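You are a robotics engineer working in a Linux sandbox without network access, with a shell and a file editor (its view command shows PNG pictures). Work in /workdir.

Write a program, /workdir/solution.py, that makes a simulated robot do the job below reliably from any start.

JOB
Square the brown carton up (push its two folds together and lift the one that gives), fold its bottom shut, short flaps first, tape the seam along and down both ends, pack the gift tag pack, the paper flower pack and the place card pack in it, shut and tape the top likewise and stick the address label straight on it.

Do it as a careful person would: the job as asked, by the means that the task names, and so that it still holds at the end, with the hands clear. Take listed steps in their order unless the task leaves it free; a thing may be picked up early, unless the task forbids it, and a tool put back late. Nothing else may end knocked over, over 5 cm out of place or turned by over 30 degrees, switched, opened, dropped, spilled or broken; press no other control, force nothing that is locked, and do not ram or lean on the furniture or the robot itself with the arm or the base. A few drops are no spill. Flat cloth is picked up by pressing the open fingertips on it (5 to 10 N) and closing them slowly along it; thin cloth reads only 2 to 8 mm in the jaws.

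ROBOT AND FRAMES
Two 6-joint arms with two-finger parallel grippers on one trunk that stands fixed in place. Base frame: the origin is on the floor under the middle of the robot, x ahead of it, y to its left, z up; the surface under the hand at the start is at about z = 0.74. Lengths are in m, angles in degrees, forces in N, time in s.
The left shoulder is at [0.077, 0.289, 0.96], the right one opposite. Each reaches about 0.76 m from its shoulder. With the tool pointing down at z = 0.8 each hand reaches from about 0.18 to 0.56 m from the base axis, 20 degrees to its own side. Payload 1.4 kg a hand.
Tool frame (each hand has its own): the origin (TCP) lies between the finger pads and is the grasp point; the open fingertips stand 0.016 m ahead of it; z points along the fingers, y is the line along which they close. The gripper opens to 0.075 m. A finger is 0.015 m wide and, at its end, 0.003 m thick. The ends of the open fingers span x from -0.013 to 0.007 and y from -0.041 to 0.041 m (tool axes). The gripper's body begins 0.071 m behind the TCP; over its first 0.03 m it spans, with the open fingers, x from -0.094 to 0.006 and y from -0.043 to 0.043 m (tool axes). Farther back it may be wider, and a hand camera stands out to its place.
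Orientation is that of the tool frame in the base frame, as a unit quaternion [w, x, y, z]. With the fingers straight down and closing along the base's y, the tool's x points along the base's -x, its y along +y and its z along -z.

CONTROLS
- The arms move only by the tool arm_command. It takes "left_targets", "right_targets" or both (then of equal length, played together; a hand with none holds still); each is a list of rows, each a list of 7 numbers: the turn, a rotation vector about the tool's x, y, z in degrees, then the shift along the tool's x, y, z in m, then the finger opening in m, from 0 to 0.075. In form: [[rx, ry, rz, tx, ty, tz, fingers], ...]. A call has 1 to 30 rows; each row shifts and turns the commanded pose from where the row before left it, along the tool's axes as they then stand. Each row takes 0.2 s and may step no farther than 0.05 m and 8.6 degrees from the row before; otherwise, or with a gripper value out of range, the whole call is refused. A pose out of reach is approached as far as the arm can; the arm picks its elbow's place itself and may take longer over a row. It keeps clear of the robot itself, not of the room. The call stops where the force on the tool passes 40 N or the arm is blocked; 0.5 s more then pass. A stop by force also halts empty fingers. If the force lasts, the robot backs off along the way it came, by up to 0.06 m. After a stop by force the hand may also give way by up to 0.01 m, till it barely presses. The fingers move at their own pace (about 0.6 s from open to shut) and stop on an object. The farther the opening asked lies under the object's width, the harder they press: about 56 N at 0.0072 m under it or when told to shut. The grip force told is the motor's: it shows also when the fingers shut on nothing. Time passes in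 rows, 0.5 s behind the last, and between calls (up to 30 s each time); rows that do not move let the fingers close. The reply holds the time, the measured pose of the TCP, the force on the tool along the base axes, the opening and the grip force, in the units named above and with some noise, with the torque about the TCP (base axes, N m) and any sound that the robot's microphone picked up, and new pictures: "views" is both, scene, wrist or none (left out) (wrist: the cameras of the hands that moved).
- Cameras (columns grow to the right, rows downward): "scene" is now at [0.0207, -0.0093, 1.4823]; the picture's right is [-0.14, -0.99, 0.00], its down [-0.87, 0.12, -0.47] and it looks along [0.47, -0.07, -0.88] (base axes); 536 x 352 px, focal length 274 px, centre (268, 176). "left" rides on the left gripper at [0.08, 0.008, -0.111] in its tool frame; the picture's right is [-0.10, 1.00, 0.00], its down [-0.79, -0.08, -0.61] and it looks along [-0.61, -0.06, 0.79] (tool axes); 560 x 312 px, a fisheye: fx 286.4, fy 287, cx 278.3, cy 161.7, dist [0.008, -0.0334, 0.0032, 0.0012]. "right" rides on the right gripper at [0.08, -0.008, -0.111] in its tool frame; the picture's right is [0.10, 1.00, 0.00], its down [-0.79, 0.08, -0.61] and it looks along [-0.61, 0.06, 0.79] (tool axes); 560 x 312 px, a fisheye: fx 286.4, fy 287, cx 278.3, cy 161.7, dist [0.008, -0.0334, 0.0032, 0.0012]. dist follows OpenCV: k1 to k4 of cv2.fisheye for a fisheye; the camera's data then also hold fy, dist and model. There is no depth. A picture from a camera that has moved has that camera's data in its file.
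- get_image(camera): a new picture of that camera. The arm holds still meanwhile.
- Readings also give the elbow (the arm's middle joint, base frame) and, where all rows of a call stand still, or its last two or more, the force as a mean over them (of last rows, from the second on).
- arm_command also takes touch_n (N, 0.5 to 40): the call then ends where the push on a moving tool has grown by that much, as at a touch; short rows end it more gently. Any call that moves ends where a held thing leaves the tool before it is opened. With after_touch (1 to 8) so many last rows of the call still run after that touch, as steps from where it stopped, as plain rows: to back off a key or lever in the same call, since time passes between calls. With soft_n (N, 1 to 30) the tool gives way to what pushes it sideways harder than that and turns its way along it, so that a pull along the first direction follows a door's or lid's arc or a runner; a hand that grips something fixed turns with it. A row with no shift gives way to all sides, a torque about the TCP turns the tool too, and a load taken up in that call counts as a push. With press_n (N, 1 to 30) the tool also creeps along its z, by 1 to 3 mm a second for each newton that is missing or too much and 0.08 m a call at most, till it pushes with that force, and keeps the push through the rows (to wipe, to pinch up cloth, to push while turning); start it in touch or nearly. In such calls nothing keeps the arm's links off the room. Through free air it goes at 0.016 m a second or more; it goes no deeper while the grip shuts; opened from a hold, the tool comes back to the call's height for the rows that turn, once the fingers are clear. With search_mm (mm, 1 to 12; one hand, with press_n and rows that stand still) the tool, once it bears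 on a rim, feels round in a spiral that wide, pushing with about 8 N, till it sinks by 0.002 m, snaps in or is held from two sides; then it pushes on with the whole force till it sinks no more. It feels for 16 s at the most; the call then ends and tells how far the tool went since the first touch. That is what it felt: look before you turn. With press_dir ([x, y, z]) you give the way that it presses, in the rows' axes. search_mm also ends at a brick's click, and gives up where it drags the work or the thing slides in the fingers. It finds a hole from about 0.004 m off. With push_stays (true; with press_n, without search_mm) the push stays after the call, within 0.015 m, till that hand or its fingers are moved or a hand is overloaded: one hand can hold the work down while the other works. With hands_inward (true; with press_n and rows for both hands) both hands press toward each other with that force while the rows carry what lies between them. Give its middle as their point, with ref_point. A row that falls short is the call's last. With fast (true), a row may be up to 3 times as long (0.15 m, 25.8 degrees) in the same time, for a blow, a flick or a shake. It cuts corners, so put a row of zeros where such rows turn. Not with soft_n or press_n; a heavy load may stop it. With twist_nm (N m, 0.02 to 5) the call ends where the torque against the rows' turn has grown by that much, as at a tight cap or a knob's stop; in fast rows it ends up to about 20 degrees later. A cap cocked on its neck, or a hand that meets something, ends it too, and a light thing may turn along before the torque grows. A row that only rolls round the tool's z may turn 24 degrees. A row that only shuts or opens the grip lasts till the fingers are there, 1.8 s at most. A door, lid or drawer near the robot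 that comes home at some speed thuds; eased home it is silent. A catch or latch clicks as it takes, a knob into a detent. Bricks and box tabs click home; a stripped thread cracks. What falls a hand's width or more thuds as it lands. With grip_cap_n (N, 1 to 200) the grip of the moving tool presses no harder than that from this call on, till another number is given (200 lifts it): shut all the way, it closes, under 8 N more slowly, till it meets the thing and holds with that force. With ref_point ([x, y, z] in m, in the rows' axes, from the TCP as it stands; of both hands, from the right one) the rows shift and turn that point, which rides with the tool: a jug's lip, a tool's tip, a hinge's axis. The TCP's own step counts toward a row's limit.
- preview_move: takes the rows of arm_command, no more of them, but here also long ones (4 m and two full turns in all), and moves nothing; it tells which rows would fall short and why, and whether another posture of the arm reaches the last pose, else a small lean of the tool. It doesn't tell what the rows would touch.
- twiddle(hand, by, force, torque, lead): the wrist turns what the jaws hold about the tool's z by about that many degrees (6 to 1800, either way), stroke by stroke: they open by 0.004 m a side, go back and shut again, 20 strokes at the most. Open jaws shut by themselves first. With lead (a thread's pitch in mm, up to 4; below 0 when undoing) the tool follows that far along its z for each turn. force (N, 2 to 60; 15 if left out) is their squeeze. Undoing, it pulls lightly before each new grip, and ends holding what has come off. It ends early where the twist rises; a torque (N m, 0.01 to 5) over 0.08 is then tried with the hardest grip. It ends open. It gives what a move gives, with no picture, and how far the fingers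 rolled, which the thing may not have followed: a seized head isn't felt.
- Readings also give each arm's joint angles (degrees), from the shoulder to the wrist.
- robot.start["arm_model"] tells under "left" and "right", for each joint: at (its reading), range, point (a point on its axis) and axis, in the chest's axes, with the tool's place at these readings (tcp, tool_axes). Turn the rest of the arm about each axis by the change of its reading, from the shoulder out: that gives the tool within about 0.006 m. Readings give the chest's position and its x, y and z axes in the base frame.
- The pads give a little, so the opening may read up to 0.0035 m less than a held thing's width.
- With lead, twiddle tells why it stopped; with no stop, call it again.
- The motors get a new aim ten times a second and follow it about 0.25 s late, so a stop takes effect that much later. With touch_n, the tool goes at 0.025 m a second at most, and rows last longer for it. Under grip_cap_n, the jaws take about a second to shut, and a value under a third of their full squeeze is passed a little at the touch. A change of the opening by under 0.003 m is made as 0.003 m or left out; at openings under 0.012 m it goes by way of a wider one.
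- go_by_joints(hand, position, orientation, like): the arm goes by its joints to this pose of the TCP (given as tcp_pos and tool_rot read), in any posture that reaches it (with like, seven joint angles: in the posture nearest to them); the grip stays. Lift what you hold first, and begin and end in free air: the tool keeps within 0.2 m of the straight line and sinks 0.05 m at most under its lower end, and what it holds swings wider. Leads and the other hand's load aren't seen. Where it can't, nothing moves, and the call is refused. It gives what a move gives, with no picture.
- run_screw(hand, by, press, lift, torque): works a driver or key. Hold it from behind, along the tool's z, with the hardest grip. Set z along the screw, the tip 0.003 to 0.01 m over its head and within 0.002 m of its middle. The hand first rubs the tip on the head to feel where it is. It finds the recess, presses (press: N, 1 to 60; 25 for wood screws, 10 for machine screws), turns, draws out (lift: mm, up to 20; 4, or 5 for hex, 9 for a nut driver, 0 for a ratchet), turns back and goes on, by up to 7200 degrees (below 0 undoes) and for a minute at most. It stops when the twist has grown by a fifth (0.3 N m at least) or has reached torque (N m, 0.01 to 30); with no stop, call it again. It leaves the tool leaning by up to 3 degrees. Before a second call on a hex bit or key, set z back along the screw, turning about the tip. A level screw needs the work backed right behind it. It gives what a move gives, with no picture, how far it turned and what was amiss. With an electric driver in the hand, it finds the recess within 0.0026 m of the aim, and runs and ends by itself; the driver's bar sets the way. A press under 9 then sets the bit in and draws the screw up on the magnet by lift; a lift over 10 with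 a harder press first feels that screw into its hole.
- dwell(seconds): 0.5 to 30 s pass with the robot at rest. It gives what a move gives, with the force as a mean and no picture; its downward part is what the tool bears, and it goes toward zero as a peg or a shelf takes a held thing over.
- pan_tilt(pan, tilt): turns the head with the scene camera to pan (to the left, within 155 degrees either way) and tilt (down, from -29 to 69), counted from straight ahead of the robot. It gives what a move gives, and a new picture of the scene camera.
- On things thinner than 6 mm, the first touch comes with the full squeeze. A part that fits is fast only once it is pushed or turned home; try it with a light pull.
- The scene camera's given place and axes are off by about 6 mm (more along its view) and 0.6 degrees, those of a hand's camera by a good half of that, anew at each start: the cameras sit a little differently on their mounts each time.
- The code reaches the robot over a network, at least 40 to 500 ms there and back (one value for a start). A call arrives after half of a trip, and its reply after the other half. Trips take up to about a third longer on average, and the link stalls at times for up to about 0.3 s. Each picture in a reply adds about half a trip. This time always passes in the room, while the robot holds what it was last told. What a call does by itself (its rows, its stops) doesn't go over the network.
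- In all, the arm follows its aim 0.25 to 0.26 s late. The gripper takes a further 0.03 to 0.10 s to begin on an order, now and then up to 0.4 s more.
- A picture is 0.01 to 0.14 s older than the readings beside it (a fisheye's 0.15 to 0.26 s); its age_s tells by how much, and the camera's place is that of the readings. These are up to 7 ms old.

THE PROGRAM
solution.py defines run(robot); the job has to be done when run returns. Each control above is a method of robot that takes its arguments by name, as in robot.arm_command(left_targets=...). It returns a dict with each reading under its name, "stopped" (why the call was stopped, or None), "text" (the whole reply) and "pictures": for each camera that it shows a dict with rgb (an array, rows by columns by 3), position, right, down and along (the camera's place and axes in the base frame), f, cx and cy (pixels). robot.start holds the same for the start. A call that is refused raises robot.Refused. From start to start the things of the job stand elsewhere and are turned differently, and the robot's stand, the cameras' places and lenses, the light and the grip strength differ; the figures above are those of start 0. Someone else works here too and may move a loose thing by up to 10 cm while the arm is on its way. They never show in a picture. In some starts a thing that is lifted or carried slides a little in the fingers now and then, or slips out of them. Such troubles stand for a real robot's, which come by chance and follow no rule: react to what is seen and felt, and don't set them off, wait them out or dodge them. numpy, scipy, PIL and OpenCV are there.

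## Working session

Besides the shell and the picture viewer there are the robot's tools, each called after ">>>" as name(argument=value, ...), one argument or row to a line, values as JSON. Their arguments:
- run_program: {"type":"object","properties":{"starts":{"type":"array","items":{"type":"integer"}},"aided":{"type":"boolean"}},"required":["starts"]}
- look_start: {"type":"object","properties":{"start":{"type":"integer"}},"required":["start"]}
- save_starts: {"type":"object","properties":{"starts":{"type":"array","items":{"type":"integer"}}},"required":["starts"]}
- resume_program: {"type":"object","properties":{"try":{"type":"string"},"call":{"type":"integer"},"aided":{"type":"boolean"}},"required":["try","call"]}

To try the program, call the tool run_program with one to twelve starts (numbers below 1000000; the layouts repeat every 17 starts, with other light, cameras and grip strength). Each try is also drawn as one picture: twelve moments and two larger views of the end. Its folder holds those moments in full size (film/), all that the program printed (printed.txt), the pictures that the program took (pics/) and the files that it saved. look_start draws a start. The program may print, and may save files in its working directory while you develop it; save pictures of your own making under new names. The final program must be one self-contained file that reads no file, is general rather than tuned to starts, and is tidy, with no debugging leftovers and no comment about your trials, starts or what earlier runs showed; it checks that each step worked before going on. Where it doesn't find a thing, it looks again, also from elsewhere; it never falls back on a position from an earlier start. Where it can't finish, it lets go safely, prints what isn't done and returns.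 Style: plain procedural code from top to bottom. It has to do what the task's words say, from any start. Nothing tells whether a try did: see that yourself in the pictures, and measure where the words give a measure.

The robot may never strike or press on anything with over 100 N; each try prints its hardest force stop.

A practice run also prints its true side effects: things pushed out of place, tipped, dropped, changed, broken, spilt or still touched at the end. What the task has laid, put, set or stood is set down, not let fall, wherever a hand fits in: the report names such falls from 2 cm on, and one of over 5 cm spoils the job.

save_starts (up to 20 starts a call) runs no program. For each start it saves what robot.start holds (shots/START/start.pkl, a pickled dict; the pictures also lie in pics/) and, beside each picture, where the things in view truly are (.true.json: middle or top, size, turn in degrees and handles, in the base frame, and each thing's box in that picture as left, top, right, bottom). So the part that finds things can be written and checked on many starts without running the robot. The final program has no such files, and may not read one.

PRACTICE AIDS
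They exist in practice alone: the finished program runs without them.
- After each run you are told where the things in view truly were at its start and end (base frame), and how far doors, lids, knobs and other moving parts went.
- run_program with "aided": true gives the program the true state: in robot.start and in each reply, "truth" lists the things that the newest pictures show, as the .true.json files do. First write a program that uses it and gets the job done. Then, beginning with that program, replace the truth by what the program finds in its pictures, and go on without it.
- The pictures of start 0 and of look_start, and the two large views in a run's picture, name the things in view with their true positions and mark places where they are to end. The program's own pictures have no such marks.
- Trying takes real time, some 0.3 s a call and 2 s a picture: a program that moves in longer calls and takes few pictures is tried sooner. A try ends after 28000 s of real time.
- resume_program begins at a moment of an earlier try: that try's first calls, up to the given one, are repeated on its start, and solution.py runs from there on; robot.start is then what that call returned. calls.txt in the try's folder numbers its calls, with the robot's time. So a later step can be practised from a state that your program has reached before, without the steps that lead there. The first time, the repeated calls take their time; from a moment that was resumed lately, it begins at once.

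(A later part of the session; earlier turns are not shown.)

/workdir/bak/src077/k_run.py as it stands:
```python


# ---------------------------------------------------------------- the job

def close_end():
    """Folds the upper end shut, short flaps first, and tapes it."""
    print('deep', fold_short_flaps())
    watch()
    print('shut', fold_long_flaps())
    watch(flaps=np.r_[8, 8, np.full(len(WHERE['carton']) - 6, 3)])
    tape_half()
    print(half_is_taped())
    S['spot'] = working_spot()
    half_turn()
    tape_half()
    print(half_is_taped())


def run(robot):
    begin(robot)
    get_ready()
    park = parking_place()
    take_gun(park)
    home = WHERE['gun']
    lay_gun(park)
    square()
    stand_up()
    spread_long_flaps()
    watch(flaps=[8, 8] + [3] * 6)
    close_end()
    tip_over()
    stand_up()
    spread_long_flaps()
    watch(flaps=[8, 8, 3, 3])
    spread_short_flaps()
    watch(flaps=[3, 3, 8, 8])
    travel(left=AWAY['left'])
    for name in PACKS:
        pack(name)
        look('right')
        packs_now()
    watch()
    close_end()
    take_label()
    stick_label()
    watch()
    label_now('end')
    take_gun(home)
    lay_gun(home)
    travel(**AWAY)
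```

```bash
cd /workdir; cat src/f_survey.py src/g_carton.py
```

```text
# ---------------------------------------------------------------- getting to know the room and the robot's errors

CAMERA = vec(0.08, 0, -0.111)
HEAD = (-15, 60)


def viewpoints(h, target, near, far, lean=55):
    """Sets of joint angles, clear of everything, from which the hand's camera has the target in view."""
    azimuth, tilt, distance, roll = np.random.default_rng(0).uniform((0, 0, near, 0), (360, lean, far, 360), (4000, 4)).T
    sights = rot(Z, azimuth) @ rot(Y, tilt) @ rot(Z, roll) @ DOWN
    tools = sights @ rot(Y, 22)
    q = [ik(h, p, R) for p, R in zip(target - sights[:, :, 2] * distance[:, None] - tools @ CAMERA, tools)]
    q = np.array([angles for angles in q if leeway(angles) > 6] + [JOINT_LOW])
    q = q[:-1][((room_gap(h, q) > 0.05) & (arm_gap({h: q, OTHER[h]: joints(OTHER[h])}) > 0.07))[:-1]]
    if len(q) == 0:
        raise Trouble('no place for the hand to look from')
    return q


def varied(q, start, count):
    """Some of these postures, as unlike each other as can be, in an order that makes short ways."""
    weights, chosen, order = (1.5, 1.5, 1, 1, 1, 0.6), [q[0]], [start]
    while len(chosen) < min(count, len(q)):
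        chosen.append(q[np.linalg.norm((q[:, None] - np.array(chosen)) * weights, axis=2).min(1).argmax()])
    while chosen:
        order.append(chosen.pop(int(np.argmin([np.linalg.norm(order[-1] - angles) for angles in chosen]))))
    return order[1:]


def look_from(h, goal):
    travel(grip=0.075, **{h: goal})
    fingers(h, 0.075, hold=0)
    return look(h)


def look_round(h, target, count):
    """Pictures of a target with the hand's camera, from several sides."""
    for q in varied(viewpoints(h, target, 0.3, 0.42), joints(h), count):
        yield look_from(h, (*fk(h, q), []))


def look_along(h, target, way):
    """A near picture of a target with the hand's camera, taken about in that direction."""
    views = viewpoints(h, target, 0.2, 0.28, 70)
    p, R = fk(h, views)
    sights = target - p - R @ CAMERA
    best = np.argmax(sights @ way / np.linalg.norm(sights, axis=1) - 0.002 * np.linalg.norm(views - joints(h), axis=1))
    return look_from(h, (p[best], R[best], []))


def turn_head(pan, tilt):
    return develop('scene', call('pan_tilt', pan=pan, tilt=tilt))


def carton_edges(pic, guess, least):
    """Points on the flat carton's outline, in its own frame, with the normals and pixels of their edges in the picture."""
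    def model(v):
        return placed([(colour, (c - Z * TABLE) @ turn(vec(*v[4:], 0)).T + Z * (TABLE + v[3])) for colour, c in SHAPES['flat carton']], v)
    v, _ = search(pic, model, np.r_[guess, 0, 0, 0], 0.07, (-12, -8, -4, 0, 4, 8, 12))
    v, share = fit([pic], model, v, (0.02, 0.02, 4, 0.025, 5, 5), (24, 16, 12, 8, 5, 3, 3))
    weights, normals, pixels, _ = outline(pic, model(v), 3)
    good = np.abs(misses(pic, model(v), (weights, normals, pixels))) < (1.5 if share > least else 0)
    return weights[good] @ np.vstack([c for _, c in SHAPES['flat carton']]), normals[good], pixels[good]


def solve_errors(pics):
    """The errors of the arms and of the cameras' mounts that make all pictures of the flat carton agree.

    Where the hands begin, their readings are taken to be right within a few millimetres."""
    first = {h: joints(h, S['robot'].start) for h in HANDS}
    usual = np.r_[[0, 0.8, 0, 0, 0, 0, 0, 0, 0, 0, -0.8] * 2, np.zeros(18), WHERE['flat carton']]
    spread = np.r_[[0.5, 0.6, 0.6, 2.5, 1.3, 3.5, 14, 7, 6, 0.35, 0.6] * 2, [0.25, 0.25, 0.15, 2.2, 2.2, 2.2] * 2,
                   0.45, 0.45, 0.2, 2.5, 2.5, 4, 0.03, 0.03, 3]

    def unpack(x):
        x = usual + x * spread
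        return dict(zip(HANDS, x[:22].reshape(2, 11))), dict(zip(HANDS + ('scene',), x[22:40].reshape(3, 6))), x[40:]

    def corrected(errors, mount):
        return [{**pic, **camera_pose(pic, errors, mount[pic['camera']])} for pic in pics]

    def residuals(x):
        errors, mount, v = unpack(x)
        return np.concatenate([(fk(h, first[h], errors[h])[0] - fk(h, first[h], AS_READ)[0]) / (0.0025, 0.0035, 0.003) for h in HANDS]
                              + [((project(pic, points @ rot(Z, v[2]).T + flat(v)) - pixels) * normals).sum(1)
                                 for pic, (points, normals, pixels) in zip(corrected(errors, mount), edges)])
    x = np.zeros(len(spread))
    for least in (0.55, 0.45, 0.45):
        errors, mount, v = unpack(x)
        edges = [carton_edges(pic, v, least) for pic in corrected(errors, mount)]
        for scale in (30, 10, 3, 2, 2):
            r = residuals(x)
            J = np.column_stack([residuals(x + d) - r for d in np.eye(len(x)) * 0.01]) * 100
            w = np.r_[np.ones(6), 0.015 / (1 + (r[6:] / scale) ** 2)]
            x -= np.linalg.solve(J.T @ (J * w[:, None]) + np.eye(len(x)), J.T @ (w * r) + x)
        used = [pic['camera'] for pic, e in zip(pics, edges) if len(e[0]) > 40]
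        if len(used) == len(pics):
            break
    S['seen'] = ('calibration', used.count('left'), used.count('right'), round(float(np.median(np.abs(r))), 2))  #dev
    if min(used.count(h) for h in HANDS) < 3 or 'scene' not in used or np.median(np.abs(r)) > 1.3:
        raise Trouble('the pictures of the carton do not agree')
    S['errors'], S['mount'], v = unpack(x)
    note('flat carton', v)
    aim_as_told()


def note_surroundings():
    """The leaflet, other things and a wall stand behind and beside the work; the hands keep out of there."""
    far, edge = max(0.58, WHERE['flat carton'][0] + 0.21), WHERE['feeder'][1] - 0.08
    ROOM['beyond'] = [(vec(far + 0.14, edge - 0.3, 0.835), rot(Y, 23), vec(0.09, 0.3, 0.19)),
                      (vec(WHERE['feeder'][0] + 0.35, 0.3, TABLE), np.eye(3), vec(0.2, 0.3, 0.09)),
                      (vec(0.4, min(-0.77, WHERE['gun'][1] - 0.3) - 0.1, 1), np.eye(3), vec(1, 0.1, 1))]


def look_over():
    """Looks the table over, from several head poses if need be."""
    WHERE.clear()
    ROOM.clear()
    ROOM['beyond'] = [(vec(0.45, 0, TABLE), np.eye(3), vec(0.3, 0.7, 0.08)), (vec(0.4, -0.87, 1), np.eye(3), vec(1, 0.1, 1))]
    travel(**AWAY)
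    locate('flat carton', turn_head(*HEAD), USUAL_AREA['flat carton'], 0.35, every_turn('flat carton'))
    S['colours'].clear()
    survey(develop('scene', S['reply']))
    for head in ((5, 66), (-35, 56), (-15, 48)):
        if len(WHERE) < len(USUAL_AREA):
            survey(turn_head(*head))
            survey(turn_head(*HEAD))
    for name in ('flat carton', 'gun', 'feeder'):
        if name not in WHERE:
            raise Trouble('the %s is not found' % name)
    note_surroundings()


def calibrate():
    """Finds the things, then learns from pictures of the flat carton how far the arms and cameras are off."""
    look_over()
    before, pics = WHERE['flat carton'], []
    for h in HANDS:
        pics += look_round(h, flat(before, TABLE), 6 + 2 * S['attempt'])
        travel(**{h: AWAY[h]})
    pics.append(look('scene'))
    if not locate('flat carton', pics[-1], before, 0.12, (-8, 0, 8)) or np.any(np.abs(WHERE['flat carton'] - before) > (0.004, 0.004, 1.5)):
        raise Trouble('the flat carton has moved')
    solve_errors(pics)
    survey(develop('scene', S['reply']))


def find_again(name, hands=HANDS):
    """Takes the hands out of the way and looks for a thing all over the table: with the head, then with their cameras."""
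    guess = WHERE.get(name, USUAL_AREA[name])
    travel(**{h: AWAY[h] for h in hands})
    if locate(name, look('scene'), guess, 0.35, every_turn(name)):
        return
    found = any(locate(name, turn_head(*head), guess, 0.35, every_turn(name)) for head in ((-40, 56), (10, 64)))
    turn_head(*HEAD)
    for h in hands:
        found = found or any(locate(name, pic, guess, 0.25, every_turn(name)) for pic in look_round(h, flat(guess, TABLE), 4))
        travel(**{h: AWAY[h]})
    if not found:
        raise Trouble('the %s is not found' % name)


def find_packs():
    for name in PACKS:
        if name not in WHERE:
            find_again(name)
    S['table edge'] = min(WHERE['flat carton'][0] - 0.12, *(WHERE[name][0] - 0.035 for name in PACKS))


def reach_over(h, name, hover):
    """Brings a hand over a thing and finds that with the hand's camera. Tells whether it is still about where it was."""
    before = WHERE[name]
    if locate(name, look_from(h, hover), before, 0.11, (-24, -12, 0, 12, 24)):
        return np.all(np.abs(WHERE[name] - before) < (0.025, 0.025, 20))
    find_again(name, [h])
    stayed = np.all(np.abs(WHERE[name] - before) < (0.008, 0.008, 8))
    if stayed:
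        travel(**{h: hover})
    return stayed


# ---------------------------------------------------------------- the carton, once it is squared

LENGTH, WIDTH, HEIGHT, FLAP = 0.224, 0.154, 0.091, 0.076
STANCES = {'lying': (TABLE + 0.0785, rot(Y, -90)), 'on its flaps': (TABLE + 0.1215, np.eye(3)), 'upright': (TABLE + 0.0475, np.eye(3))}
LONG, SHORT = slice(4, 6), slice(6, 8)


def carton_parts(v):
    """The numbers are x, y, turn and shear, then how far the upper and any lower flaps (far, near, left, right) lean inward."""
    height, axes = STANCES[S['stance']]
    across = rot(Z, v[3]) @ X
    height -= (S['stance'] == 'lying') * (1 - cos(v[3])) * WIDTH / 2
    parts = [block(NOTHING, vec(WIDTH + 0.003, LENGTH + 0.003, HEIGHT), np.column_stack([across, Y, Z]))]
    for k, angle in enumerate(v[4:]):
        up, short = (Z, -Z)[k // 4], k // 2 % 2
        hinge, along, size = ((across * WIDTH / 2, Y, LENGTH - 0.01), (Y * LENGTH / 2, across, WIDTH - 0.008))[short]
        hinge = hinge * (1, -1)[k % 2]
        way = up * cos(angle) - unit(hinge - along * (hinge @ along)) * sin(angle)
        parts.append(block(hinge + up * (HEIGHT / 2 - 0.003 * short) + way * FLAP / 2, vec(size, FLAP, 0.003),
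                           np.column_stack([along, way, np.cross(along, way)])))
    return [('brown', corners @ axes.T + Z * height) for corners in parts]


def carton_model(v):
    return placed(carton_parts(v), v)


def note_carton(v):
    note('carton', v, carton_parts(v))


def foresee(stance, v):
    """Keeps a way in which the carton may stand after the next moves; the last of them is the intended one."""
    S['guesses'] = [(stance, v)] + (S['guesses'] or [(S['stance'], WHERE['carton'])])


def foresee_flaps(pair, angle):
    v = WHERE['carton'].copy()
    v[pair] = angle
    foresee(S['stance'], v)


def carton():
    """The middle of the carton's rim, and its axes: y lies along the seam."""
    v = WHERE['carton']
    return flat(v, STANCES[S['stance']][0] + HEIGHT / 2), rot(Z, v[2])


def lookout(h):
    """A pose from which the hand's camera sees the carton from the hand's own side."""
    target = flat(WHERE['carton'], STANCES[S['stance']][0] + 0.03)
    poses = []
    for azimuth, tilt, distance in ((60, 55, 0.34), (45, 58, 0.34), (75, 55, 0.34), (60, 45, 0.32), (35, 50, 0.32), (90, 50, 0.32)):
        sight = rot(Z, -SIDE[h] * azimuth) @ rot(Y, -tilt) @ DOWN
        R = sight @ rot(Y, 25)
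        poses.append((target - sight[:, 2] * distance - R @ CAMERA, R, []))
    return max(poses, key=lambda goal: min(3, leeway(ik(h, *goal[:2])), room_gap(h, ik(h, *goal[:2]), 0.075) * 100))


def carton_fits(pics, guesses, turns):
    """Lays the carton on the pictures in one guessed way after another. Gives the share that fits, the stance and the numbers."""
    for S['stance'], guess in guesses:
        spread = np.r_[0.01, 0.01, 5, 2, np.full(len(guess) - 4, 5)]
        for pic, reach in zip([None] + pics, (0, 0.13, 0.04, 0.04)):
            start = guess if pic is None else search(pic, carton_model, guess, reach, turns)[0]
            v, share = fit(pics, carton_model, start, spread, (12, 12, 8, 5, 3, 3))
            yield share, S['stance'], v


def watch(turns=(-8, 0, 8), enough=0.5):
    """Looks at the carton with the head's and the free hands' cameras and notes how it stands."""
    hands = [h for h in HANDS if not S['held'][h]]
    for _ in range(3):
        guesses = S['guesses'] or [(S['stance'], WHERE['carton'])]
        S['stance'], expected = guesses[0]
        note_carton(expected)
        travel(grip=0.075, **{h: lookout(h) for h in hands})
        pics, fits = [look(camera) for camera in ['scene'] + hands], []
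        for found in carton_fits(pics, guesses, turns):
            fits.append(found)
            if found[0] > enough:
                break
        share, S['stance'], v = max(fits, key=lambda found: found[0])
        S['seen'] = ('carton', len(fits), round(float(share), 2))  #dev
        note_carton(v)
        if share <= 0.36:
            travel(**AWAY)
            pic = look('scene')
            fits = [(*search(pic, carton_model, guess, 0.16, np.arange(-90, 90, 10)), S['stance']) for S['stance'], guess in guesses]
            v, _, S['stance'] = max(fits, key=lambda found: found[1])
            note_carton(v)
        elif np.linalg.norm(v[:2] - expected[:2]) < 0.06:
            S['guesses'] = []
            return pics
        S['guesses'] = [(S['stance'], v)] + guesses
    raise Trouble('the carton does not look as it should')


def has_moved(name, model):
    """Tells from a picture of the scene whether a thing has left its place, and notes the new one."""
    pic = look('scene')
    here = search(pic, model, WHERE[name], 0.003, (0,))[1]
    v, match = search(pic, model, WHERE[name], 0.13, (-20, -10, 0, 10, 20))
    S['seen'] = (name, round(float(here), 2), round(float(match), 2))  #dev
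    if match < here + 0.04 or np.linalg.norm(v[:2] - WHERE[name][:2]) < 0.009:
        return False
    note(name, v, carton_parts(v) if name == 'carton' else None)
    return True


def approach(goal, *stage, grip=0.0, hands=HANDS):
    """Brings the hands to goal(h, *stage) beside the carton, and makes sure that it is still there."""
    confirmed = False
    for _ in range(4):
        before = WHERE['carton']
        travel(grip=grip, **{h: goal(h, *stage) for h in hands})
        if confirmed or not has_moved('carton', carton_model):
            return
        watch()
        confirmed = np.linalg.norm(WHERE['carton'][:2] - before[:2]) < 0.008
    raise Trouble('the carton does not stay in its place')


def working_spot(y=-0.17, wanted=0.155):
    """Where the carton can be worked on, near this y and with its middle about that far from the other things."""
    spots = np.array([(x, y, 0.76) for x in np.arange(0.41, 0.451, 0.01) for y in np.arange(-0.26, -0.165, 0.01)])
    room = np.min([outside(spots, box) for name in (*PACKS, 'feeder') for box in ROOM.get(name, ())], 0)
    usual = vec(0.43 + 0.15 * (WHERE['carton'][0] - 0.43), y, 0.76)
    return flat(spots[np.argmax(3 * np.minimum(room, wanted) - np.linalg.norm((spots - usual) * (2, 1, 1), axis=1))])
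```

```bash
cd /workdir; cat src/h_fold.py src/k_run.py
```

```text
# ---------------------------------------------------------------- squaring the carton and folding its flaps

def squaring_place():
    """The nearest place for the flat carton where both hands can work on it."""
    v = WHERE['flat carton']
    return vec(np.clip(v[0], 0.41, 0.44), v[1], np.clip(v[2], -4, 4))


def find_flat_carton():
    travel(**{h: (flat(WHERE['flat carton'], 0.92) + vec(-0.07, SIDE[h] * 0.3, 0), rot(Y, -20) @ DOWN, []) for h in HANDS})
    if not locate('flat carton', look('scene'), WHERE['flat carton'], 0.13, np.arange(-36, 37, 6)):
        find_again('flat carton')
        note('flat carton', np.r_[WHERE['flat carton'][:2], wrap(WHERE['flat carton'][2], 180)])


def line_up():
    """Slides the flat carton under two fingertips to where it can be squared."""
    def goal(h, v, up, down=0.0, drag=NOTHING):
        s = SIDE[h]
        return tip(flat(v, 0.751 - 0.002 * s + up) + rot(Z, v[2]) @ Y * s * 0.12, rot(X, -s * 20) @ rot(Y, lean) @ DOWN, drag - Z * down)
    for _ in range(4):
        v, wanted = WHERE['flat carton'], squaring_place()
        if np.all(np.abs(wanted - v) < (0.02, 0.02, 6)):
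            return
        lean = 8 if wanted[0] > v[0] + 0.01 else -12
        travel(grip=0.0, **{h: goal(h, v, 0.05) for h in HANDS})
        if not has_moved('flat carton', model_of('flat carton')):
            drag = {h: 3 * unit(goal(h, wanted, 0)[0] - goal(h, v, 0)[0]) for h in HANDS}
            both(goal, [(v, 0.016)], step=0.018)
            both(goal, [(v, 0), (v, 0, 4), (v, 0, 8)], step=0.008)
            go(**{h: [goal(h, v + (wanted - v) * t, 0, 8, drag[h]) for t in (0.1, 0.4, 0.7, 1)] for h in HANDS}, step=0.012)
            both(goal, [(wanted, 0), (wanted, 0.05)], step=0.02)
            note('flat carton', wanted)
        find_flat_carton()
    raise Trouble('the flat carton does not slide')


def flex(height, push):
    """Pushes the folds together and lifts the right one half way, once. Tells whether it gave.

    A flat carton gives only to a push along the plane between its layers. So the left fingers' corner rests on the table,
    and the right fingers' corner is set at this height above it."""
    corner = {h: vec(0.006, -SIDE[h] * 0.003, 0.016) for h in HANDS}
    level = dict.fromkeys(HANDS, TABLE)
    v = WHERE['flat carton']
    W = rot(Z, v[2])

    def goal(h, out, up=None, angle=2.0, force=0.0):
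        s = SIDE[h]
        R = W @ rot(X, -s * 22) @ rot(Y, -20) @ DOWN
        if h == 'left':
            y, z = 0.185 + max(out, 0.006), 0.002 if up is None else up
        else:
            y, z = -0.035 - 0.15 * cos(angle) - out, 0.15 * (sin(angle) - sin(2)) + (height if up is None else up)
        at = flat(v, level[h] + z) + W @ Y * (y - s * 0.0003 * force)
        return at - R @ corner[h], R, [(W @ vec(0, -s * force, -0.12 * force * (s > 0)), corner[h])]

    def place(h):
        return pose(h)[0] + pose(h)[1] @ corner[h]

    def span():
        return np.linalg.norm(place('left') - place('right'))
    travel(grip=0.0, **{h: goal(h, 0.014, 0.045) for h in HANDS})
    if has_moved('flat carton', model_of('flat carton')):
        return False
    both(goal, [(0.014, 0.014)], step=0.016)
    both(goal, [(0.014, -0.005)], step=0.0065)
    S['level'] = {h: place(h)[2] + 0.28 * (place(h)[2] - TABLE + 0.005) - 0.0022 for h in HANDS}
    level.update(S['level'])
    both(goal, [(0.014, 0.012), (0.007, 0.012), (0.007,)], step=0.007)
    level['right'] += S['level']['right'] + height - place('right')[2]
    both(goal, [(-0.008,), (-0.008, None, 2, 5)], step=0.005)
    gave = False
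    if span() > 0.353:
        both(goal, [(-0.006, None, *w) for w in ((2, push), (8, push), (14, push - 2), (22, 12), (32, 8), (46, 5))], step=0.01)
        gave = 0.33 < span() < 0.355
        if gave:
            call('dwell', seconds=3)
        both(goal, [(-0.006, None, angle, 4) for angle in (32, 18, 6)], step=0.016)
    pushed = (place('left') - flat(v)) @ W @ Y - 0.185
    both(goal, [(0.016, 0.013), (0.016, 0.05)], step=0.016)
    note('flat carton', v + flat(W @ Y * pushed))
    return gave


def ease_creases():
    for height, push in ((0.0105, 19), (0.009, 22), (0.0105, 22), (0.012, 22), (0.0105, 24), (0.0075, 24)):
        find_flat_carton()
        line_up()
        if flex(height, push):
            S['stance'] = 'lying'
            note_carton(np.r_[WHERE['flat carton'], -82, np.zeros(8)])
            del ROOM['flat carton']
            return
    raise Trouble('neither fold of the carton gives')


def square():
    """Pushes the folds together, lifts the right one and folds it well over, since it springs back."""
    def at(y, z):
        v = WHERE['carton']
        return flat(v, z) + rot(Z, v[2]) @ Y * (0.106 - 0.075 * sin(v[3]) + y)

    def hand(y, z, lean, fy=0, fz=0):
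        W = rot(Z, WHERE['carton'][2])
        return tip(at(y, z), W @ rot(X, lean) @ rot(Y, -20) @ DOWN, W @ vec(0, fy, fz))

    def lifter(angle, lean, fy, fz, shift=0.0, deep=0.012):
        return hand(shift - 0.213 - 0.152 * cos(angle) + deep * sin(lean) - 0.004 * cos(lean),
                    0.744 + 0.152 * sin(angle) - deep * cos(lean) - 0.004 * sin(lean), lean, fy, fz)
    if WHERE['carton'][3] > -7:
        return
    approach(lambda h: hand(0.018, 0.79, -20) if h == 'left' else hand(-0.385, 0.79, 3))
    shift = np.clip(WHERE['flat carton'][1] + 0.125 - at(0, 0)[1], -0.055, 0)
    for shear in (-65, -45, -25, 0):
        foresee('lying', np.r_[at(shift * (shear > -30) - 0.111 + 0.075 * sin(shear), 0)[:2], WHERE['carton'][2], shear, np.zeros(8)])
    left, right = (S['level'][h] + 0.003 for h in HANDS)
    go(left=[hand(0.018, left + 0.01, -20)], right=[hand(-0.385, right + 0.01, 3)], step=0.02)
    go(left=[hand(0.016, left + 0.001, -20), hand(0.005, left, -20, -3, -3), hand(0.005, left, -20, -12, -6)],
       right=[hand(-0.383, right + 0.001, 3), hand(-0.374, right + 0.001, 3, 3), hand(-0.367, right + 0.001, 3, 14, -1)], step=0.007)
    go(left=[hand(0.005, left + up, -20, fy, fz) for up, fy, fz in ((0, -12, -6), (0, -10, -6), (0.001, -6, -4), (0.002, -3, -2),
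                                                                    (0.004, -2, 0), (0.009, -2, 0), (0.017, -2, 0))],
       right=[lifter(9, 3, 14, -1, deep=0.008)] + [lifter(*w, -1) for w in ((16, 3, 12), (30, 0, 8), (45, -5, 4), (60, -15, 3),
                                                                             (72, -22, 3), (84, -30, 3))], step=0.012)
    go(left=[hand(0.005 + shift, 0.76, -25, -3), hand(0.007 + shift, 0.756, -35, -1)],
       right=[lifter(84, -30, 2, -1, shift), lifter(98, -40, 3, -8, shift)], step=0.012)
    go(left=[hand(0.02 + shift, 0.82, -25), hand(0.06 + shift, 0.89, -25), hand(0.215 + shift, 0.94, -25)])
    go(right=[lifter(angle, -35, 1, -4, shift) for angle in (115, 128, 138)], step=0.012)
    call('dwell', seconds=11)
    go(right=[lifter(angle, -30, 0, -1, shift) for angle in (120, 105, 90)] + [hand(-0.25 + shift, 0.91, -25), hand(-0.3 + shift, 0.94, -10)], step=0.015)
    watch()
    if WHERE['carton'][3] < -7:
        raise Trouble('the carton does not stay square')


def stand_up():
    """Pinches the upper flap that faces the robot and stands the carton on its far end, at the working spot."""
    def pinch(hinge, heading, slope, back=0.0):
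        F = rot(Z, heading) @ rot(Y, slope)
        z = F @ rot(Z, -10) @ X
        return hinge - F[:, 0] * (0.052 + back), frame(z, np.cross(-F[:, 2], z)), []

    def before(h, lower, back):
        W = rot(Z, WHERE['carton'][2])
        return pinch(flat(WHERE['carton'], 0.894) - W @ (X * HEIGHT / 2 + lower * vec(0.012, 0, 0.022)), WHERE['carton'][2], 35, back)

    def tipped(angle, slope, lift=0.0, back=0.0):
        return pinch(S['spot'] + vec(-0.075, 0, TABLE + lift) + rot(Y, angle) @ vec(-HEIGHT - (0.004 if taped else FLAP), 0, 0.15), 0, slope, back)
    if S['stance'] != 'lying':
        return
    taped = len(WHERE['carton']) == 8
    S['spot'] = working_spot(-0.21, 0.2) if taped else working_spot()
    if not 0.385 < WHERE['carton'][0] < 0.5:
        slide_to_spot()
    travel(left=AWAY['left'])
    approach(before, 0.3, 0.07, grip=0.07, hands=['right'])
    go(right=[before('right', 1, 0.04), before('right', 1, 0)], step=0.02)
    go(right=[before('right', 0, 0)], grip=0.0, hold=3, step=0.01)
    if gap('right') < 0.001:
        raise Trouble('the flap is not in the fingers')
    foresee('lying', np.r_[S['spot'][:2] - (0.06, 0), 0, WHERE['carton'][3:]])
    foresee('upright' if taped else 'on its flaps', np.r_[S['spot'][:2], 0, WHERE['carton'][3:]])
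    aloft = flat(WHERE['carton'], 0.94 if taped else 0.978) - X * 0.02
    go(right=[pinch(aloft, WHERE['carton'][2], 62), tipped(68, 75, 0.028)], step=0.016)
    go(right=[tipped(68, 75), tipped(78, 76), tipped(90, 76)], step=0.012)
    fingers('right', 0.05)
    go(right=[tipped(90, 65, back=0.055)], step=0.02)
    watch()
    if S['stance'] == 'lying':
        raise Trouble('the carton does not stand')


RAMPS = {'left': rot(X, -45) @ rot(Y, -35) @ rot(Z, -90) @ DOWN, 'right': rot(X, 46) @ rot(Y, -4) @ DOWN}


def spread_long_flaps():
    """Bends the long flaps outward, out of the short ones' way, by pressing the fingers' slopes on their edges."""
    def goal(h, angle, out=0, down=0, up=0.0):
        (rim, W), s = carton(), SIDE[h]
        return tip(rim + W @ vec(-s * (0.051 + FLAP * sin(angle)), s * 0.02, FLAP * cos(angle) - 0.012 + up), W @ RAMPS[h], W @ vec(-s * out, 0, -down))
    if WHERE['carton'][LONG].max() < -6:
        return
    approach(goal, 0, 0, 0, 0.045)
    foresee_flaps(LONG, -12)
    both(goal, [(0, 0, 0, 0.005), (0, 1, 1), (10, 2.5, 5), (20, 3, 6), (28, 3, 6)], step=0.008, hold=10)
    both(goal, [(10,), (0,), (0, 0, 0, 0.05)], step=0.015)
    watch()
    if WHERE['carton'][LONG].max() > 1:
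        raise Trouble('a long flap leans inward')


def spread_short_flaps():
    """Bends the short flaps outward, out of the hand's way."""
    def goal(h, angle, out=0, down=0, up=0.0):
        (rim, W), s = carton(), SIDE[h]
        return tip(rim + W @ vec(0, s * (0.087 + FLAP * sin(angle)), FLAP * cos(angle) - 0.02 + up),
                   W @ rot(X, -s * 45) @ rot(Z, -s * 90) @ DOWN, W @ vec(0, s * out, -down))
    if WHERE['carton'][SHORT].max() < -12:
        return
    approach(goal, 0, 0, 0, 0.05)
    foresee_flaps(SHORT, -24)
    both(goal, [(0, 0, 0, 0.005), (0, 1, 1), (10, 2, 3), (25, 2, 4), (45, 2, 4)], step=0.01, hold=10)
    both(goal, [(20,), (0,), (0, 0, 0, 0.05)], step=0.02)
    watch()
    if WHERE['carton'][SHORT].max() > -5:
        raise Trouble('a short flap stays in the way')


def fold_short_flaps():
    """Folds the short flaps far into the carton and holds them there, so that they spring back to about level."""
    def goal(h, angle, radius=0.058, out=0.0, force=0.0):
        (rim, W), s = carton(), SIDE[h]
        return tip(rim + W @ (vec(0, s * 0.108, -0.004) + rot(X, s * angle) @ vec(0, s * (0.004 + out), radius)),
                   W @ rot(Y, -12) @ rot(X, -s * np.interp(angle, (0, 90, 150), (48, 37, 26))) @ rot(Z, -s * 90) @ DOWN,
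                   W @ rot(X, s * angle) @ Y * -s * force)
    approach(goal, 0, 0.11, 0.06)
    foresee_flaps(SHORT, 88)
    both(goal, [(0, 0.045, 0.06), (0, 0.05, 0.03)], step=0.02)
    both(goal, [(0, 0.05)] + [(angle, 0.058, 0, 3.5) for angle in range(15, 151, 15)], step=0.01)
    call('dwell', seconds=6)
    depth = carton()[0][2] - max(fingertips(h)[2] for h in HANDS)
    print('depth %.3f' % depth, end=' ')  #dev
    both(goal, [(110,), (90,), (70,), (50,), (20, 0.1, 0.03)], step=0.015)
    watch()
    if depth < 0.02 or WHERE['carton'][SHORT].min() < 55:
        raise Trouble('a short flap does not fold')


def fold_long_flaps():
    """Folds the long flaps shut and holds them there. They spring back to about 50 degrees."""
    def goal(h, angle, inward=0, down=0, up=0.0):
        (rim, W), s = carton(), SIDE[h]
        u = FLAP * sin(angle) - 0.025
        v = max(FLAP * cos(angle) - 0.008, u * cos(angle) / max(sin(angle), 1e-3) + 0.003)
        return tip(rim + W @ vec(s * (FLAP - u), s * 0.035, v + up), W @ RAMPS[h], W @ vec(-s * inward, 0, -down))
    lean = min(0, WHERE['carton'][LONG].mean())
    approach(goal, lean, 0, 0, 0.035)
    foresee_flaps(LONG, 52)
    both(goal, [(lean, 0, 0, 0.005), (lean, 1, 1), (10, 2.5, 6), (20, 3, 8)], step=0.008)
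    both(goal, [(32, 3, 8), (45, 2, 7), (60, 1, 7), (75, 0.5, 7), (90, 0, 8)], step=0.01)
    call('dwell', seconds=8)
    height = max(fingertips(h)[2] for h in HANDS) - carton()[0][2]
    print('height %.3f' % height, end=' ')  #dev
    both(goal, [(75,), (60,), (50,), (45, 0, 0, 0.04)], step=0.015)
    watch()
    if height > 0.018 or WHERE['carton'][LONG].min() < 30:
        raise Trouble('a long flap does not fold')


def open_up():
    straighten(20)
    spread_long_flaps()
    spread_short_flaps()


def fold_shut():
    straighten(20)
    if WHERE['carton'][LONG].max() < 35:
        spread_long_flaps()
        fold_short_flaps()
    fold_long_flaps()
    S['strips'] = [0, 0]


# ---------------------------------------------------------------- the job

TAPING = [('taping one half of the %s', tape_right_half), ('turning the carton round for the %s', half_turn),
          ('taping the other half of the %s', tape_right_half)]
JOB = [('finding the things', calibrate),
       ('finding the packs', find_packs),
       ('laying the tape gun ready', park_gun),
       ('easing the creases', ease_creases),
       ('squaring the carton', square),
       ('standing it bottom up', stand_up),
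       ('folding the bottom shut', fold_shut),
       *((words % 'bottom', step) for words, step in TAPING),
       ('tipping the carton over', tip_over),
       ('standing it on its bottom', stand_up),
       ('spreading the top flaps', open_up),
       *(('packing the ' + name, pack, name) for name in PACKS),
       ('looking the packed carton over', watch),
       ('folding the top shut', fold_shut),
       *((words % 'top', step) for words, step in TAPING),
       ('sticking the label on', stick_label),
       ('putting the tape gun back', put_gun_back)]


def clear_hands():
    """After a trouble: draws the hands back from whatever they are near, and sets down what the right one still holds."""
    aim_as_told()
    play({'right': S['told']['right'][None]}, hold=7)
    if gap('right') < 0.015:
        if S['held']['right'] == 'gun':
            ROOM['standing gun'] = [(flat(pose('right')[0], TABLE) + X * 0.1, np.eye(3), vec(0.2, 0.2, 0.09))]
        S['held']['right'] = None
    for h in HANDS:
        if not S['held'][h]:
            fingers(h, max(S['grip'][h], 0.015))
        p, R = pose(h)
        if S['held'][h] != 'gun' and room_gap(h, joints(h)) < 0.03:
            go(**{h: [(p - R[:, 2] * 0.04 + Z * 0.04, R, [])]}, step=0.015)
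    if S['held']['right'] == 'gun':
        at, axes = roller()
        if axes[2, 2] < 0.7:
            go(right=[gun_goal(at + vec(0, -0.01, 0.06), axes), gun_goal(vec(at[0], min(at[1], S['parking'][1] + 0.04), at[2] + 0.06), axes)], step=0.02)
            swing_gun(*lying(S['parking'], 0.045))
        lay_gun(S['parking'])
    elif S['held']['right']:
        set_back(S['held']['right'])


def insist(words, step, *arguments):
    """Does a step. After a trouble it finds out how things stand and takes the step up again. Tells whether it worked."""
    for S['attempt'] in range(4):
        try:
            if S['attempt']:
                clear_hands()
                if 'carton' in WHERE:
                    travel(**AWAY)
                    watch(turns=(-30, -15, 0, 15, 30), enough=0.7)
            step(*arguments)
            done(words)  #dev
            return True
        except Trouble as trouble:
            print('Trouble in %s: %s' % (words, trouble))
            troubled()  #dev
    return False


def withdraw():
    clear_hands()
    if S['held']['left']:
        label_back()
    travel(grip=0.075, **AWAY)


def run(robot):
    begin(robot)
    steps = list(JOB)
    while steps and insist(*steps[0]):
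        steps.pop(0)
    WHERE.pop('carton', None)
    insist('taking the hands away', withdraw)
    print('Not done: ' + '; '.join(step[0] for step in steps) + '.' if steps else 'The job is done.')
```

```bash
cd /workdir; cat src/i_tape.py
```

```text
# ---------------------------------------------------------------- the tape gun

# A grip is the tool's place and axes in the gun's frame, and how far it slants across the handle.
TAPING_GRIP = (HANDLE, frame(-Z, X), 0)
MOVING_GRIPS = [(vec(min(-0.215, lean / 1000 - 0.2), 0.033, 0.003 if slant else -0.005), rot(X, slant) @ rot(Y, -lean) @ rot(Z, flip) @ DOWN, slant)
                for slant in (0, -20, 20, -35, 35, -50)
                for lean, flip in ((0, 0), (10, 0), (20, 0), (30, 0), (38, 0), (15, 180), (0, 180), (-15, 180), (-30, 180), (-40, 180))]


def gun_goal(roller, axes, force=None, weight=4.0):
    """The right hand's goal that has the gun's roller at a place, pushing with that force."""
    at, R, _ = S['gun grip']
    return roller + axes @ at, axes @ R, [(f, (point - at) @ R) for f, point in ((force, NOTHING), (Z * weight, ROLL)) if np.any(f)]


def lying(v, up=0.0):
    return flat(v, GUN_HEIGHT + up), rot(Z, v[2])


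def at_handle(grip, v, back=0.0):
    """The right hand's goal at the handle of the lying gun, or that far before it."""
    (at, R, slant), (roller, G) = grip, lying(v)
    return roller + G @ (at + rot(X, slant) @ Z * back), G @ R, []


def roller():
    """Where the gun's roller is, and the gun's axes."""
    (p, R), (at, G, _) = pose('right'), S['gun grip']
    return p - R @ G.T @ at, R @ G.T


def swing_gun(to, axes):
    start, first = roller()
    v = rotvec(first.T @ axes)
    go(right=[gun_goal(start + (to - start) * t, first @ turn(v * t)) for t in np.linspace(0.1, 1, 10)], step=0.04)


def parking_place():
    """A place for the gun, clear of the flat carton, where the hand can take it in the grip for taping."""
    carton_room = [(flat(v, GUN_HEIGHT), rot(Z, v[2]), vec(0.122, 0.186, 0.1)) for v in (WHERE['flat carton'], squaring_place())]
    for y in np.arange(-0.585, -0.72, -0.01):
        heading = math.degrees(math.atan2(y + 0.3, 0.32)) + 78
        G = rot(Z, heading)
        place = vec(0.38, y, GUN_HEIGHT) - G @ HANDLE
        if all(outside(place + G @ ROLL, box) > 0.115 and outside(place, box) > 0.06 for box in carton_room):
            break
    return vec(*place[:2], heading)


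def moving_grip(to):
    """The most upright grip in which the hand gets to the gun, and with it to that place."""
    return max(MOVING_GRIPS, key=lambda grip: min(3, ease('right', at_handle(grip, WHERE['gun'], 0.01), 0.055) + 3,
                                                  *(leeway(ik('right', *at_handle(grip, v, 0.04)[:2])) for v in (WHERE['gun'], to))))


def take_gun(to=None):
    """Takes the gun up in the grip for taping, or takes hold of it to move it to a place."""
    for _ in range(4):
        grip = TAPING_GRIP if to is None else moving_grip(to)
        if leeway(ik('right', *at_handle(grip, WHERE['gun'])[:2])) < -6:
            raise Trouble('the tape gun is out of reach')
        at, R, slants = grip
        if not reach_over('right', 'gun', at_handle((at + X * 0.08 * (R[0, 0] > 0), R, slants), WHERE['gun'], 0.13)):
            continue
        go(right=[at_handle(grip, WHERE['gun'], back) for back in (0.05, 0)], step=0.025, grip=0.052 if slants else 0.06)
        fingers('right', 0.0, hold=4 if slants else 2, squeeze=8 if slants else 200)
        if 0.017 < gap('right') < (0.045 if slants else 0.027):
            S.setdefault('gun home', WHERE['gun'])
            S['gun grip'], S['held']['right'] = grip, 'gun'
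            del ROOM['gun']
            if not slants:
                go(right=[gun_goal(*lying(WHERE['gun'], 0.04))], step=0.02)
            return
        fingers('right', 0.06)
        go(right=[at_handle(grip, WHERE['gun'], 0.1)])
    raise Trouble('the tape gun cannot be gripped')


def lay_gun(v):
    """Carries the gun to a place and lays it down. In a slanting grip it is only dragged there."""
    grip = S['gun grip']
    if grip[2]:
        go(right=[at_handle(grip, v)], step=0.015)
    else:
        go(right=[gun_goal(*lying(v, 0.04))], step=0.035)
        go(right=[gun_goal(*lying(v, 0.008)), at_handle(grip, v)], step=0.014)
    let_go('right', 0.052 if grip[2] else 0.06)
    note('gun', v)
    go(right=[at_handle(grip, v, 0.09)])


def topple_gun(v):
    """Pushes the gun that stands on its roll over onto its flat side. The fingertips rise with the roll's face."""
    def goal(R, out, up):
        return tip(flat(v, TABLE + up) - way * (0.027 + finger_stands_out(R, way, 0.02) + out), R)
    way = -rot(Z, v[2]) @ Y
    R = max((aimed(azimuth, tilt, roll) for tilt in (55, 40, 20) for azimuth in range(-120, 31, 15) for roll in (0, 90, -90)),
            key=lambda R: min(8, ease('right', goal(R, 0.02, 0.068), 0.0), leeway(ik('right', *goal(R, -0.06, 0.116)[:2]))) + 3 * R[:, 2] @ way)
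    travel(grip=0.0, right=goal(R, 0.03, 0.13))
    go(right=[goal(R, 0.02, 0.068)], step=0.02)
    go(right=[goal(R, -0.045, 0.114), goal(R, -0.06, 0.116), goal(R, -0.03, 0.17)], step=0.01)


def sight_gun(pic, guesses, reach, turns):
    """Notes the gun as lying or as standing, whichever fits a picture better. Gives that name, if any, and both places."""
    found = {name: sight(model_of(name), pic, guess, reach, turns) for name, guess in guesses.items()}
    name = max(found, key=lambda name: found[name][1])
    if found[name][1]:
        for other in found:
            ROOM.pop(other, None)
        note(name, found[name][0])
    return found[name][1] and name, {name: v for name, (v, _) in found.items()}


def find_fallen_gun():
    """Finds the gun after it has left the fingers, and lays it flat if it stands on its roll."""
    for _ in range(4):
        travel(**AWAY)
        name, guesses = sight_gun(turn_head(-40, 56), dict.fromkeys(('gun', 'standing gun'), (0.52, -0.55, 0)), 0.3, every_turn('gun'))
        turn_head(*HEAD)
        if not name:
            find_again('gun')
            name, guesses = 'gun', dict.fromkeys(guesses, WHERE['gun'])
        name = sight_gun(look_along('right', ROOM[name][1][0], vec(0.4, -0.2, -0.9)), guesses, 0.12, np.arange(-30, 31, 10))[0] or name
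        if name == 'gun':
            return
        topple_gun(WHERE[name])
    raise Trouble('the tape gun does not lie flat')


def move_gun(to):
    if 'gun' not in ROOM:
        find_fallen_gun()
    for _ in range(4):
        if np.linalg.norm(WHERE['gun'][:2] - to[:2]) < 0.025 and abs(wrap(WHERE['gun'][2] - to[2])) < 10:
            return
        take_gun(to)
        lay_gun(to)
        find_again('gun', ['right'])
    raise Trouble('the tape gun does not get to its place')


def park_gun():
    S['parking'] = parking_place()
    move_gun(S['parking'])


def put_gun_back():
    move_gun(S.get('gun home', WHERE['gun']))


# ---------------------------------------------------------------- taping

def holding_seam(up, down=0.0):
    """The left hand's goal with a fingertip on each long flap, near the seam's left end."""
    rim, W = carton()
    return tip(rim + W @ Y * 0.07 + Z * up, W @ rot(X, -48) @ rot(Z, -90) @ DOWN, -Z * down)


def backing(out=0.0, up=0.0, force=0.0):
    """The left hand's goal with its fingertips on the left end wall."""
    rim, W = carton()
    return tip(rim + W @ vec(0, 0.117 + out, up - 0.03), W @ rot(Y, -12) @ rot(X, -40) @ DOWN, -W @ Y * force)


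def lay_strip():
    """Holds the long flaps shut and tapes the seam from beyond its middle to the right end and down that wall."""
    def roll(*stages, step=0.01, **other):
        go(right=[gun_goal(rim + W @ (drift + (0, y, z)), axes, W @ vec(0, *force)) for y, z, force in stages], step=step, **other)
        trace((roller()[0] - rim) @ W - drift * Z)  #dev
        return (roller()[0] - rim) @ W - drift * Z

    def steer(*stages, **options):
        drift[0] -= roll(*stages, **options)[0]
    approach(lambda h: holding_seam(0.08), grip=0.052, hands=['left'])
    go(left=[holding_seam(*w) for w in ((0.04, 2), (0.02, 8), (0.003, 13))], step=0.012)
    rim, W = carton()
    axes, drift = frame(-W @ X, W @ vec(0, 0.105, -1)), np.zeros(3)
    top, end = 0.0155, -0.126
    take_gun()
    swing_gun(rim + W @ vec(0, -0.22, 0.055), axes)
    steer((-0.02, 0.05, (0, 0)), step=0.03)
    foresee_flaps(LONG, 90)
    for _ in range(3):
        z = roll((0, top - 0.016, (0, 0)))[2]
        drift[2] += z - top
        if z > top - 0.01:
            break
    steer((0, top, (0, -7)), (0.03, top, (0, -7)))
    steer((-0.04, top, (-1.5, -7)))
    steer((-0.1, top, (-1.5, -7)))
    go(left=[holding_seam(0.012), holding_seam(0.035), backing(0.02, 0.055), backing(0.014)], grip=0.0, step=0.025)
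    roll((-0.112, top, (0, -6)), (-0.124, top - 0.006, (0, -2.5)), (-0.132, -0.008, (0, -0.5)), left=[backing()])
    for z, down in ((-0.016, 0), (-0.058, 1), (-0.008, -1)):
        roll((end, z, (7.5, -down)), left=[backing(force=7)], step=0.008)
    S['strips'][0] += 1
    roll((end - 0.012, -0.008, (0, 0)), (-0.23, 0.055, (0, 0)), left=[backing(0.004), backing(0.03, 0.06)], step=0.025)
    swing_gun(*lying(S['parking'], 0.045))
    lay_gun(S['parking'])


def tape_shows(pics, points, across):
    """Whether the pictures show tape at these points of the carton: they are warmer in colour than the card to their sides."""
    rim, W = carton()
    more = []
    for pic in pics:
        pixels = project(pic, rim + (points[:, None] + np.outer((-0.046, -0.038, -0.006, 0.006, 0.038, 0.046), X)) @ W.T)
        warm, free = sample(pic['warm'], pixels), sample(pic['free'], pixels).min(1) > 0.99
        facing = (pic['at'] - rim - points @ W.T) @ W @ across > 0.06
        more.append(np.where(free & facing, warm[:, 2:4].mean(1) - np.median(warm[:, [0, 1, 4, 5]], axis=1), -1))
    if np.sort(np.max(more, 0))[0] < 0.18: print('tape', np.sort(np.max(more, 0) * 100).round().astype(int)[[0, 1, -1]], end=' ')  #dev
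    return np.mean(np.max(more, 0) > 0.1) > 0.9


def half_is_taped():
    """Tape has to show on the top and on the end wall. Where the light hides it, three strips and flaps that stay shut will do."""
    pics = watch()
    if S['strips'][0] >= 3:
        return WHERE['carton'][LONG].min() > 75
    rim, W = carton()
    top, wall = np.outer(np.linspace(0.01, -0.105, 12), Y) + Z * 0.003, np.outer(np.linspace(-0.008, -0.04, 5), Z) - Y * 0.114
    if tape_shows(pics, top, Z) and tape_shows(pics, wall, -Y):
        return True
    pics.append(look_along('right', rim + W @ wall[2], W @ vec(0, 0.9, -0.4)))
    return tape_shows(pics, top, Z) and tape_shows(pics, wall, -Y)


def tape_right_half():
    move_gun(S['parking'])
    while not (S['strips'][0] and half_is_taped()):
        if S['strips'][0] > 3:
            raise Trouble('the tape does not stick')
        straighten()
        lay_strip()


# ---------------------------------------------------------------- turning the carton

def aimed(azimuth, tilt, roll=0):
    """The tool's axes when it leans from straight down toward a heading; unrolled, its camera is underneath."""
    return rot(Z, azimuth) @ rot(Y, -tilt) @ rot(Z, roll) @ DOWN


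def finger_stands_out(R, way, depth):
    """How far the shut fingers reach from their tips in a level direction, within that height above the tips."""
    ends = np.array([(x, y, 0) for x in (-0.009, 0.006) for y in (-0.003, 0.003)])
    roots = np.array([(x, y, -0.087) for x in (-0.095, 0.006) for y in (-0.026, 0.026)])
    points = np.vstack([ends + (roots - ends) * t for t in np.linspace(0, 1, 30)]) @ R.T
    return (points[points[:, 2] <= depth] @ way).max()


def push_round(contact, normal, wanted):
    """Turns the carton to the wanted heading with two fingertips on opposite walls, and brings it to the working spot."""
    def goal(h, t, out=0.0, up=0.0):
        (rim, _), s = carton(), SIDE[h]
        W = rot(Z, WHERE['carton'][2] + wrap(wanted - WHERE['carton'][2], 360) * t)
        outward = W @ normal * s
        R = aimed(-62, 48) if h == 'left' else aimed(65, 40)
        at = rim + flat(S['spot'] - rim) * t + W @ contact * s + Z * (up - 0.02)
        return tip(at + outward * (finger_stands_out(R, -outward, 0.022) + out), R)
    approach(goal, 0, 0.016, 0.05)
    for t in (0.33, 0.67, 1):
        v = WHERE['carton']
        foresee(S['stance'], np.r_[v[:2] + (S['spot'][:2] - v[:2]) * t, v[2] + wrap(wanted - v[2]) * t, v[3:]])
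    both(goal, [(0, 0.016), (0,)], step=0.015)
    both(goal, [(t,) for t in np.linspace(0.1, 1, 10)], step=0.018)
    both(goal, [(1, 0.018), (1, 0.022, 0.065)], step=0.02)
    watch(turns=(-16, -8, 0, 8, 16))


def rename_ends():
    """Counts the carton's ends the other way round."""
    v = WHERE['carton'].copy()
    v[2] = wrap(v[2] + 180)
    v[4:] = v[4:].reshape(-1, 2)[:, ::-1].ravel()
    note_carton(v)
    S['strips'].reverse()


def straighten(within=7):
    """Turns the carton till its seam runs from left to right, and keeps it near the working spot."""
    for _ in range(5):
        heading = WHERE['carton'][2]
        if abs(heading) < 25 and np.linalg.norm(WHERE['carton'][:2] - S['spot'][:2]) > 0.045:
            slide_to_spot()
        elif abs(heading) < within:
            return
        elif abs(heading) > 40:
            push_round(vec(math.copysign(0.052, heading), 0.114, 0), Y, 0)
        else:
            push_round(vec(-0.079, math.copysign(0.082, heading), 0) * math.copysign(1, heading), -X * math.copysign(1, heading), 0)
    raise Trouble('the carton does not turn')


def half_turn():
    """Turns the taped half of the seam to the left."""
    S['spot'] = working_spot()
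    for _ in range(6):
        if not S['strips'][0]:
            return straighten()
        if WHERE['carton'][2] < -85:
            rename_ends()
        else:
            push_round(vec(-0.079, 0.082, 0), -X, -102)
    raise Trouble('the carton does not turn')


def clasp(h, part, angle, x, z, out=0.0, force=0.0):
    """A hand's goal with its fingertips on an end wall, that part of the way to the working spot. The hand rolls with the angle."""
    v, s = WHERE['carton'], SIDE[h]
    W = rot(Z, v[2] * (1 - part))
    R = rot(Y, angle - 55) @ rot(X, -58) @ rot(Z, 20) if h == 'left' else rot(Y, 0.55 * angle - 70) @ rot(X, 42) @ rot(Z, -45)
    return tip(flat(v) + (S['spot'] - flat(v)) * part + W @ vec(x, s * (0.117 + out), z), R @ DOWN, force * (0.03 * Z - s * W @ Y))


def slide_to_spot():
    """Slides the carton to the working spot between the fingertips."""
    z = STANCES[S['stance']][0] + 0.015
    approach(clasp, 0, 45, 0, z + 0.05, 0.035)
    foresee(S['stance'], np.r_[S['spot'][:2], 0, WHERE['carton'][3:]])
    both(clasp, [(0, 45, 0, z, 0.012)], step=0.02)
    both(clasp, [(0, 45, 0, z, 0, 1), (0, 45, 0, z, 0, 8), (1, 45, 0, z, 0, 8)], step=0.01)
    both(clasp, [(1, 45, 0, z), (1, 45, 0, z, 0.02), (1, 45, 0, z + 0.05, 0.04)], step=0.015)
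    watch()


def tip_over():
    """Clasps the carton's end walls near the robot and lifts it, so that it swings over and lies with its open end to the robot."""
    if S['stance'] != 'on its flaps':
        return
    straighten()
    S['spot'] = flat((0.425, working_spot(-0.21, 0.2)[1]))
    approach(clasp, 0, 0, -0.046, 0.87, 0.035)
    for stance in ('upright', 'lying'):
        foresee(stance, np.r_[S['spot'][:2], np.zeros(6)])
    both(clasp, [(0, 0, -0.046, 0.84, 0.012)], step=0.02)
    both(clasp, [(0, 0, -0.046, 0.84, 0, 1), (0, 0, -0.046, 0.84, 0, 16)], step=0.008)
    both(clasp, [(*w, 0, 16) for w in ((0.1, 15, -0.038, 0.872), (0.3, 30, -0.025, 0.893), (0.6, 45, -0.012, 0.905), (0.9, 60, 0, 0.906),
                                       (1, 80, -0.004, 0.886), (1, 90, -0.014, 0.862))], step=0.012)
    both(clasp, [(1, 90, -0.014, 0.866), (1, 90, -0.014, 0.868, 0.02), (1, 60, -0.03, 0.92, 0.04)], step=0.015)
    watch()
    if S['stance'] == 'on its flaps':
        raise Trouble('the carton does not tip over')
```

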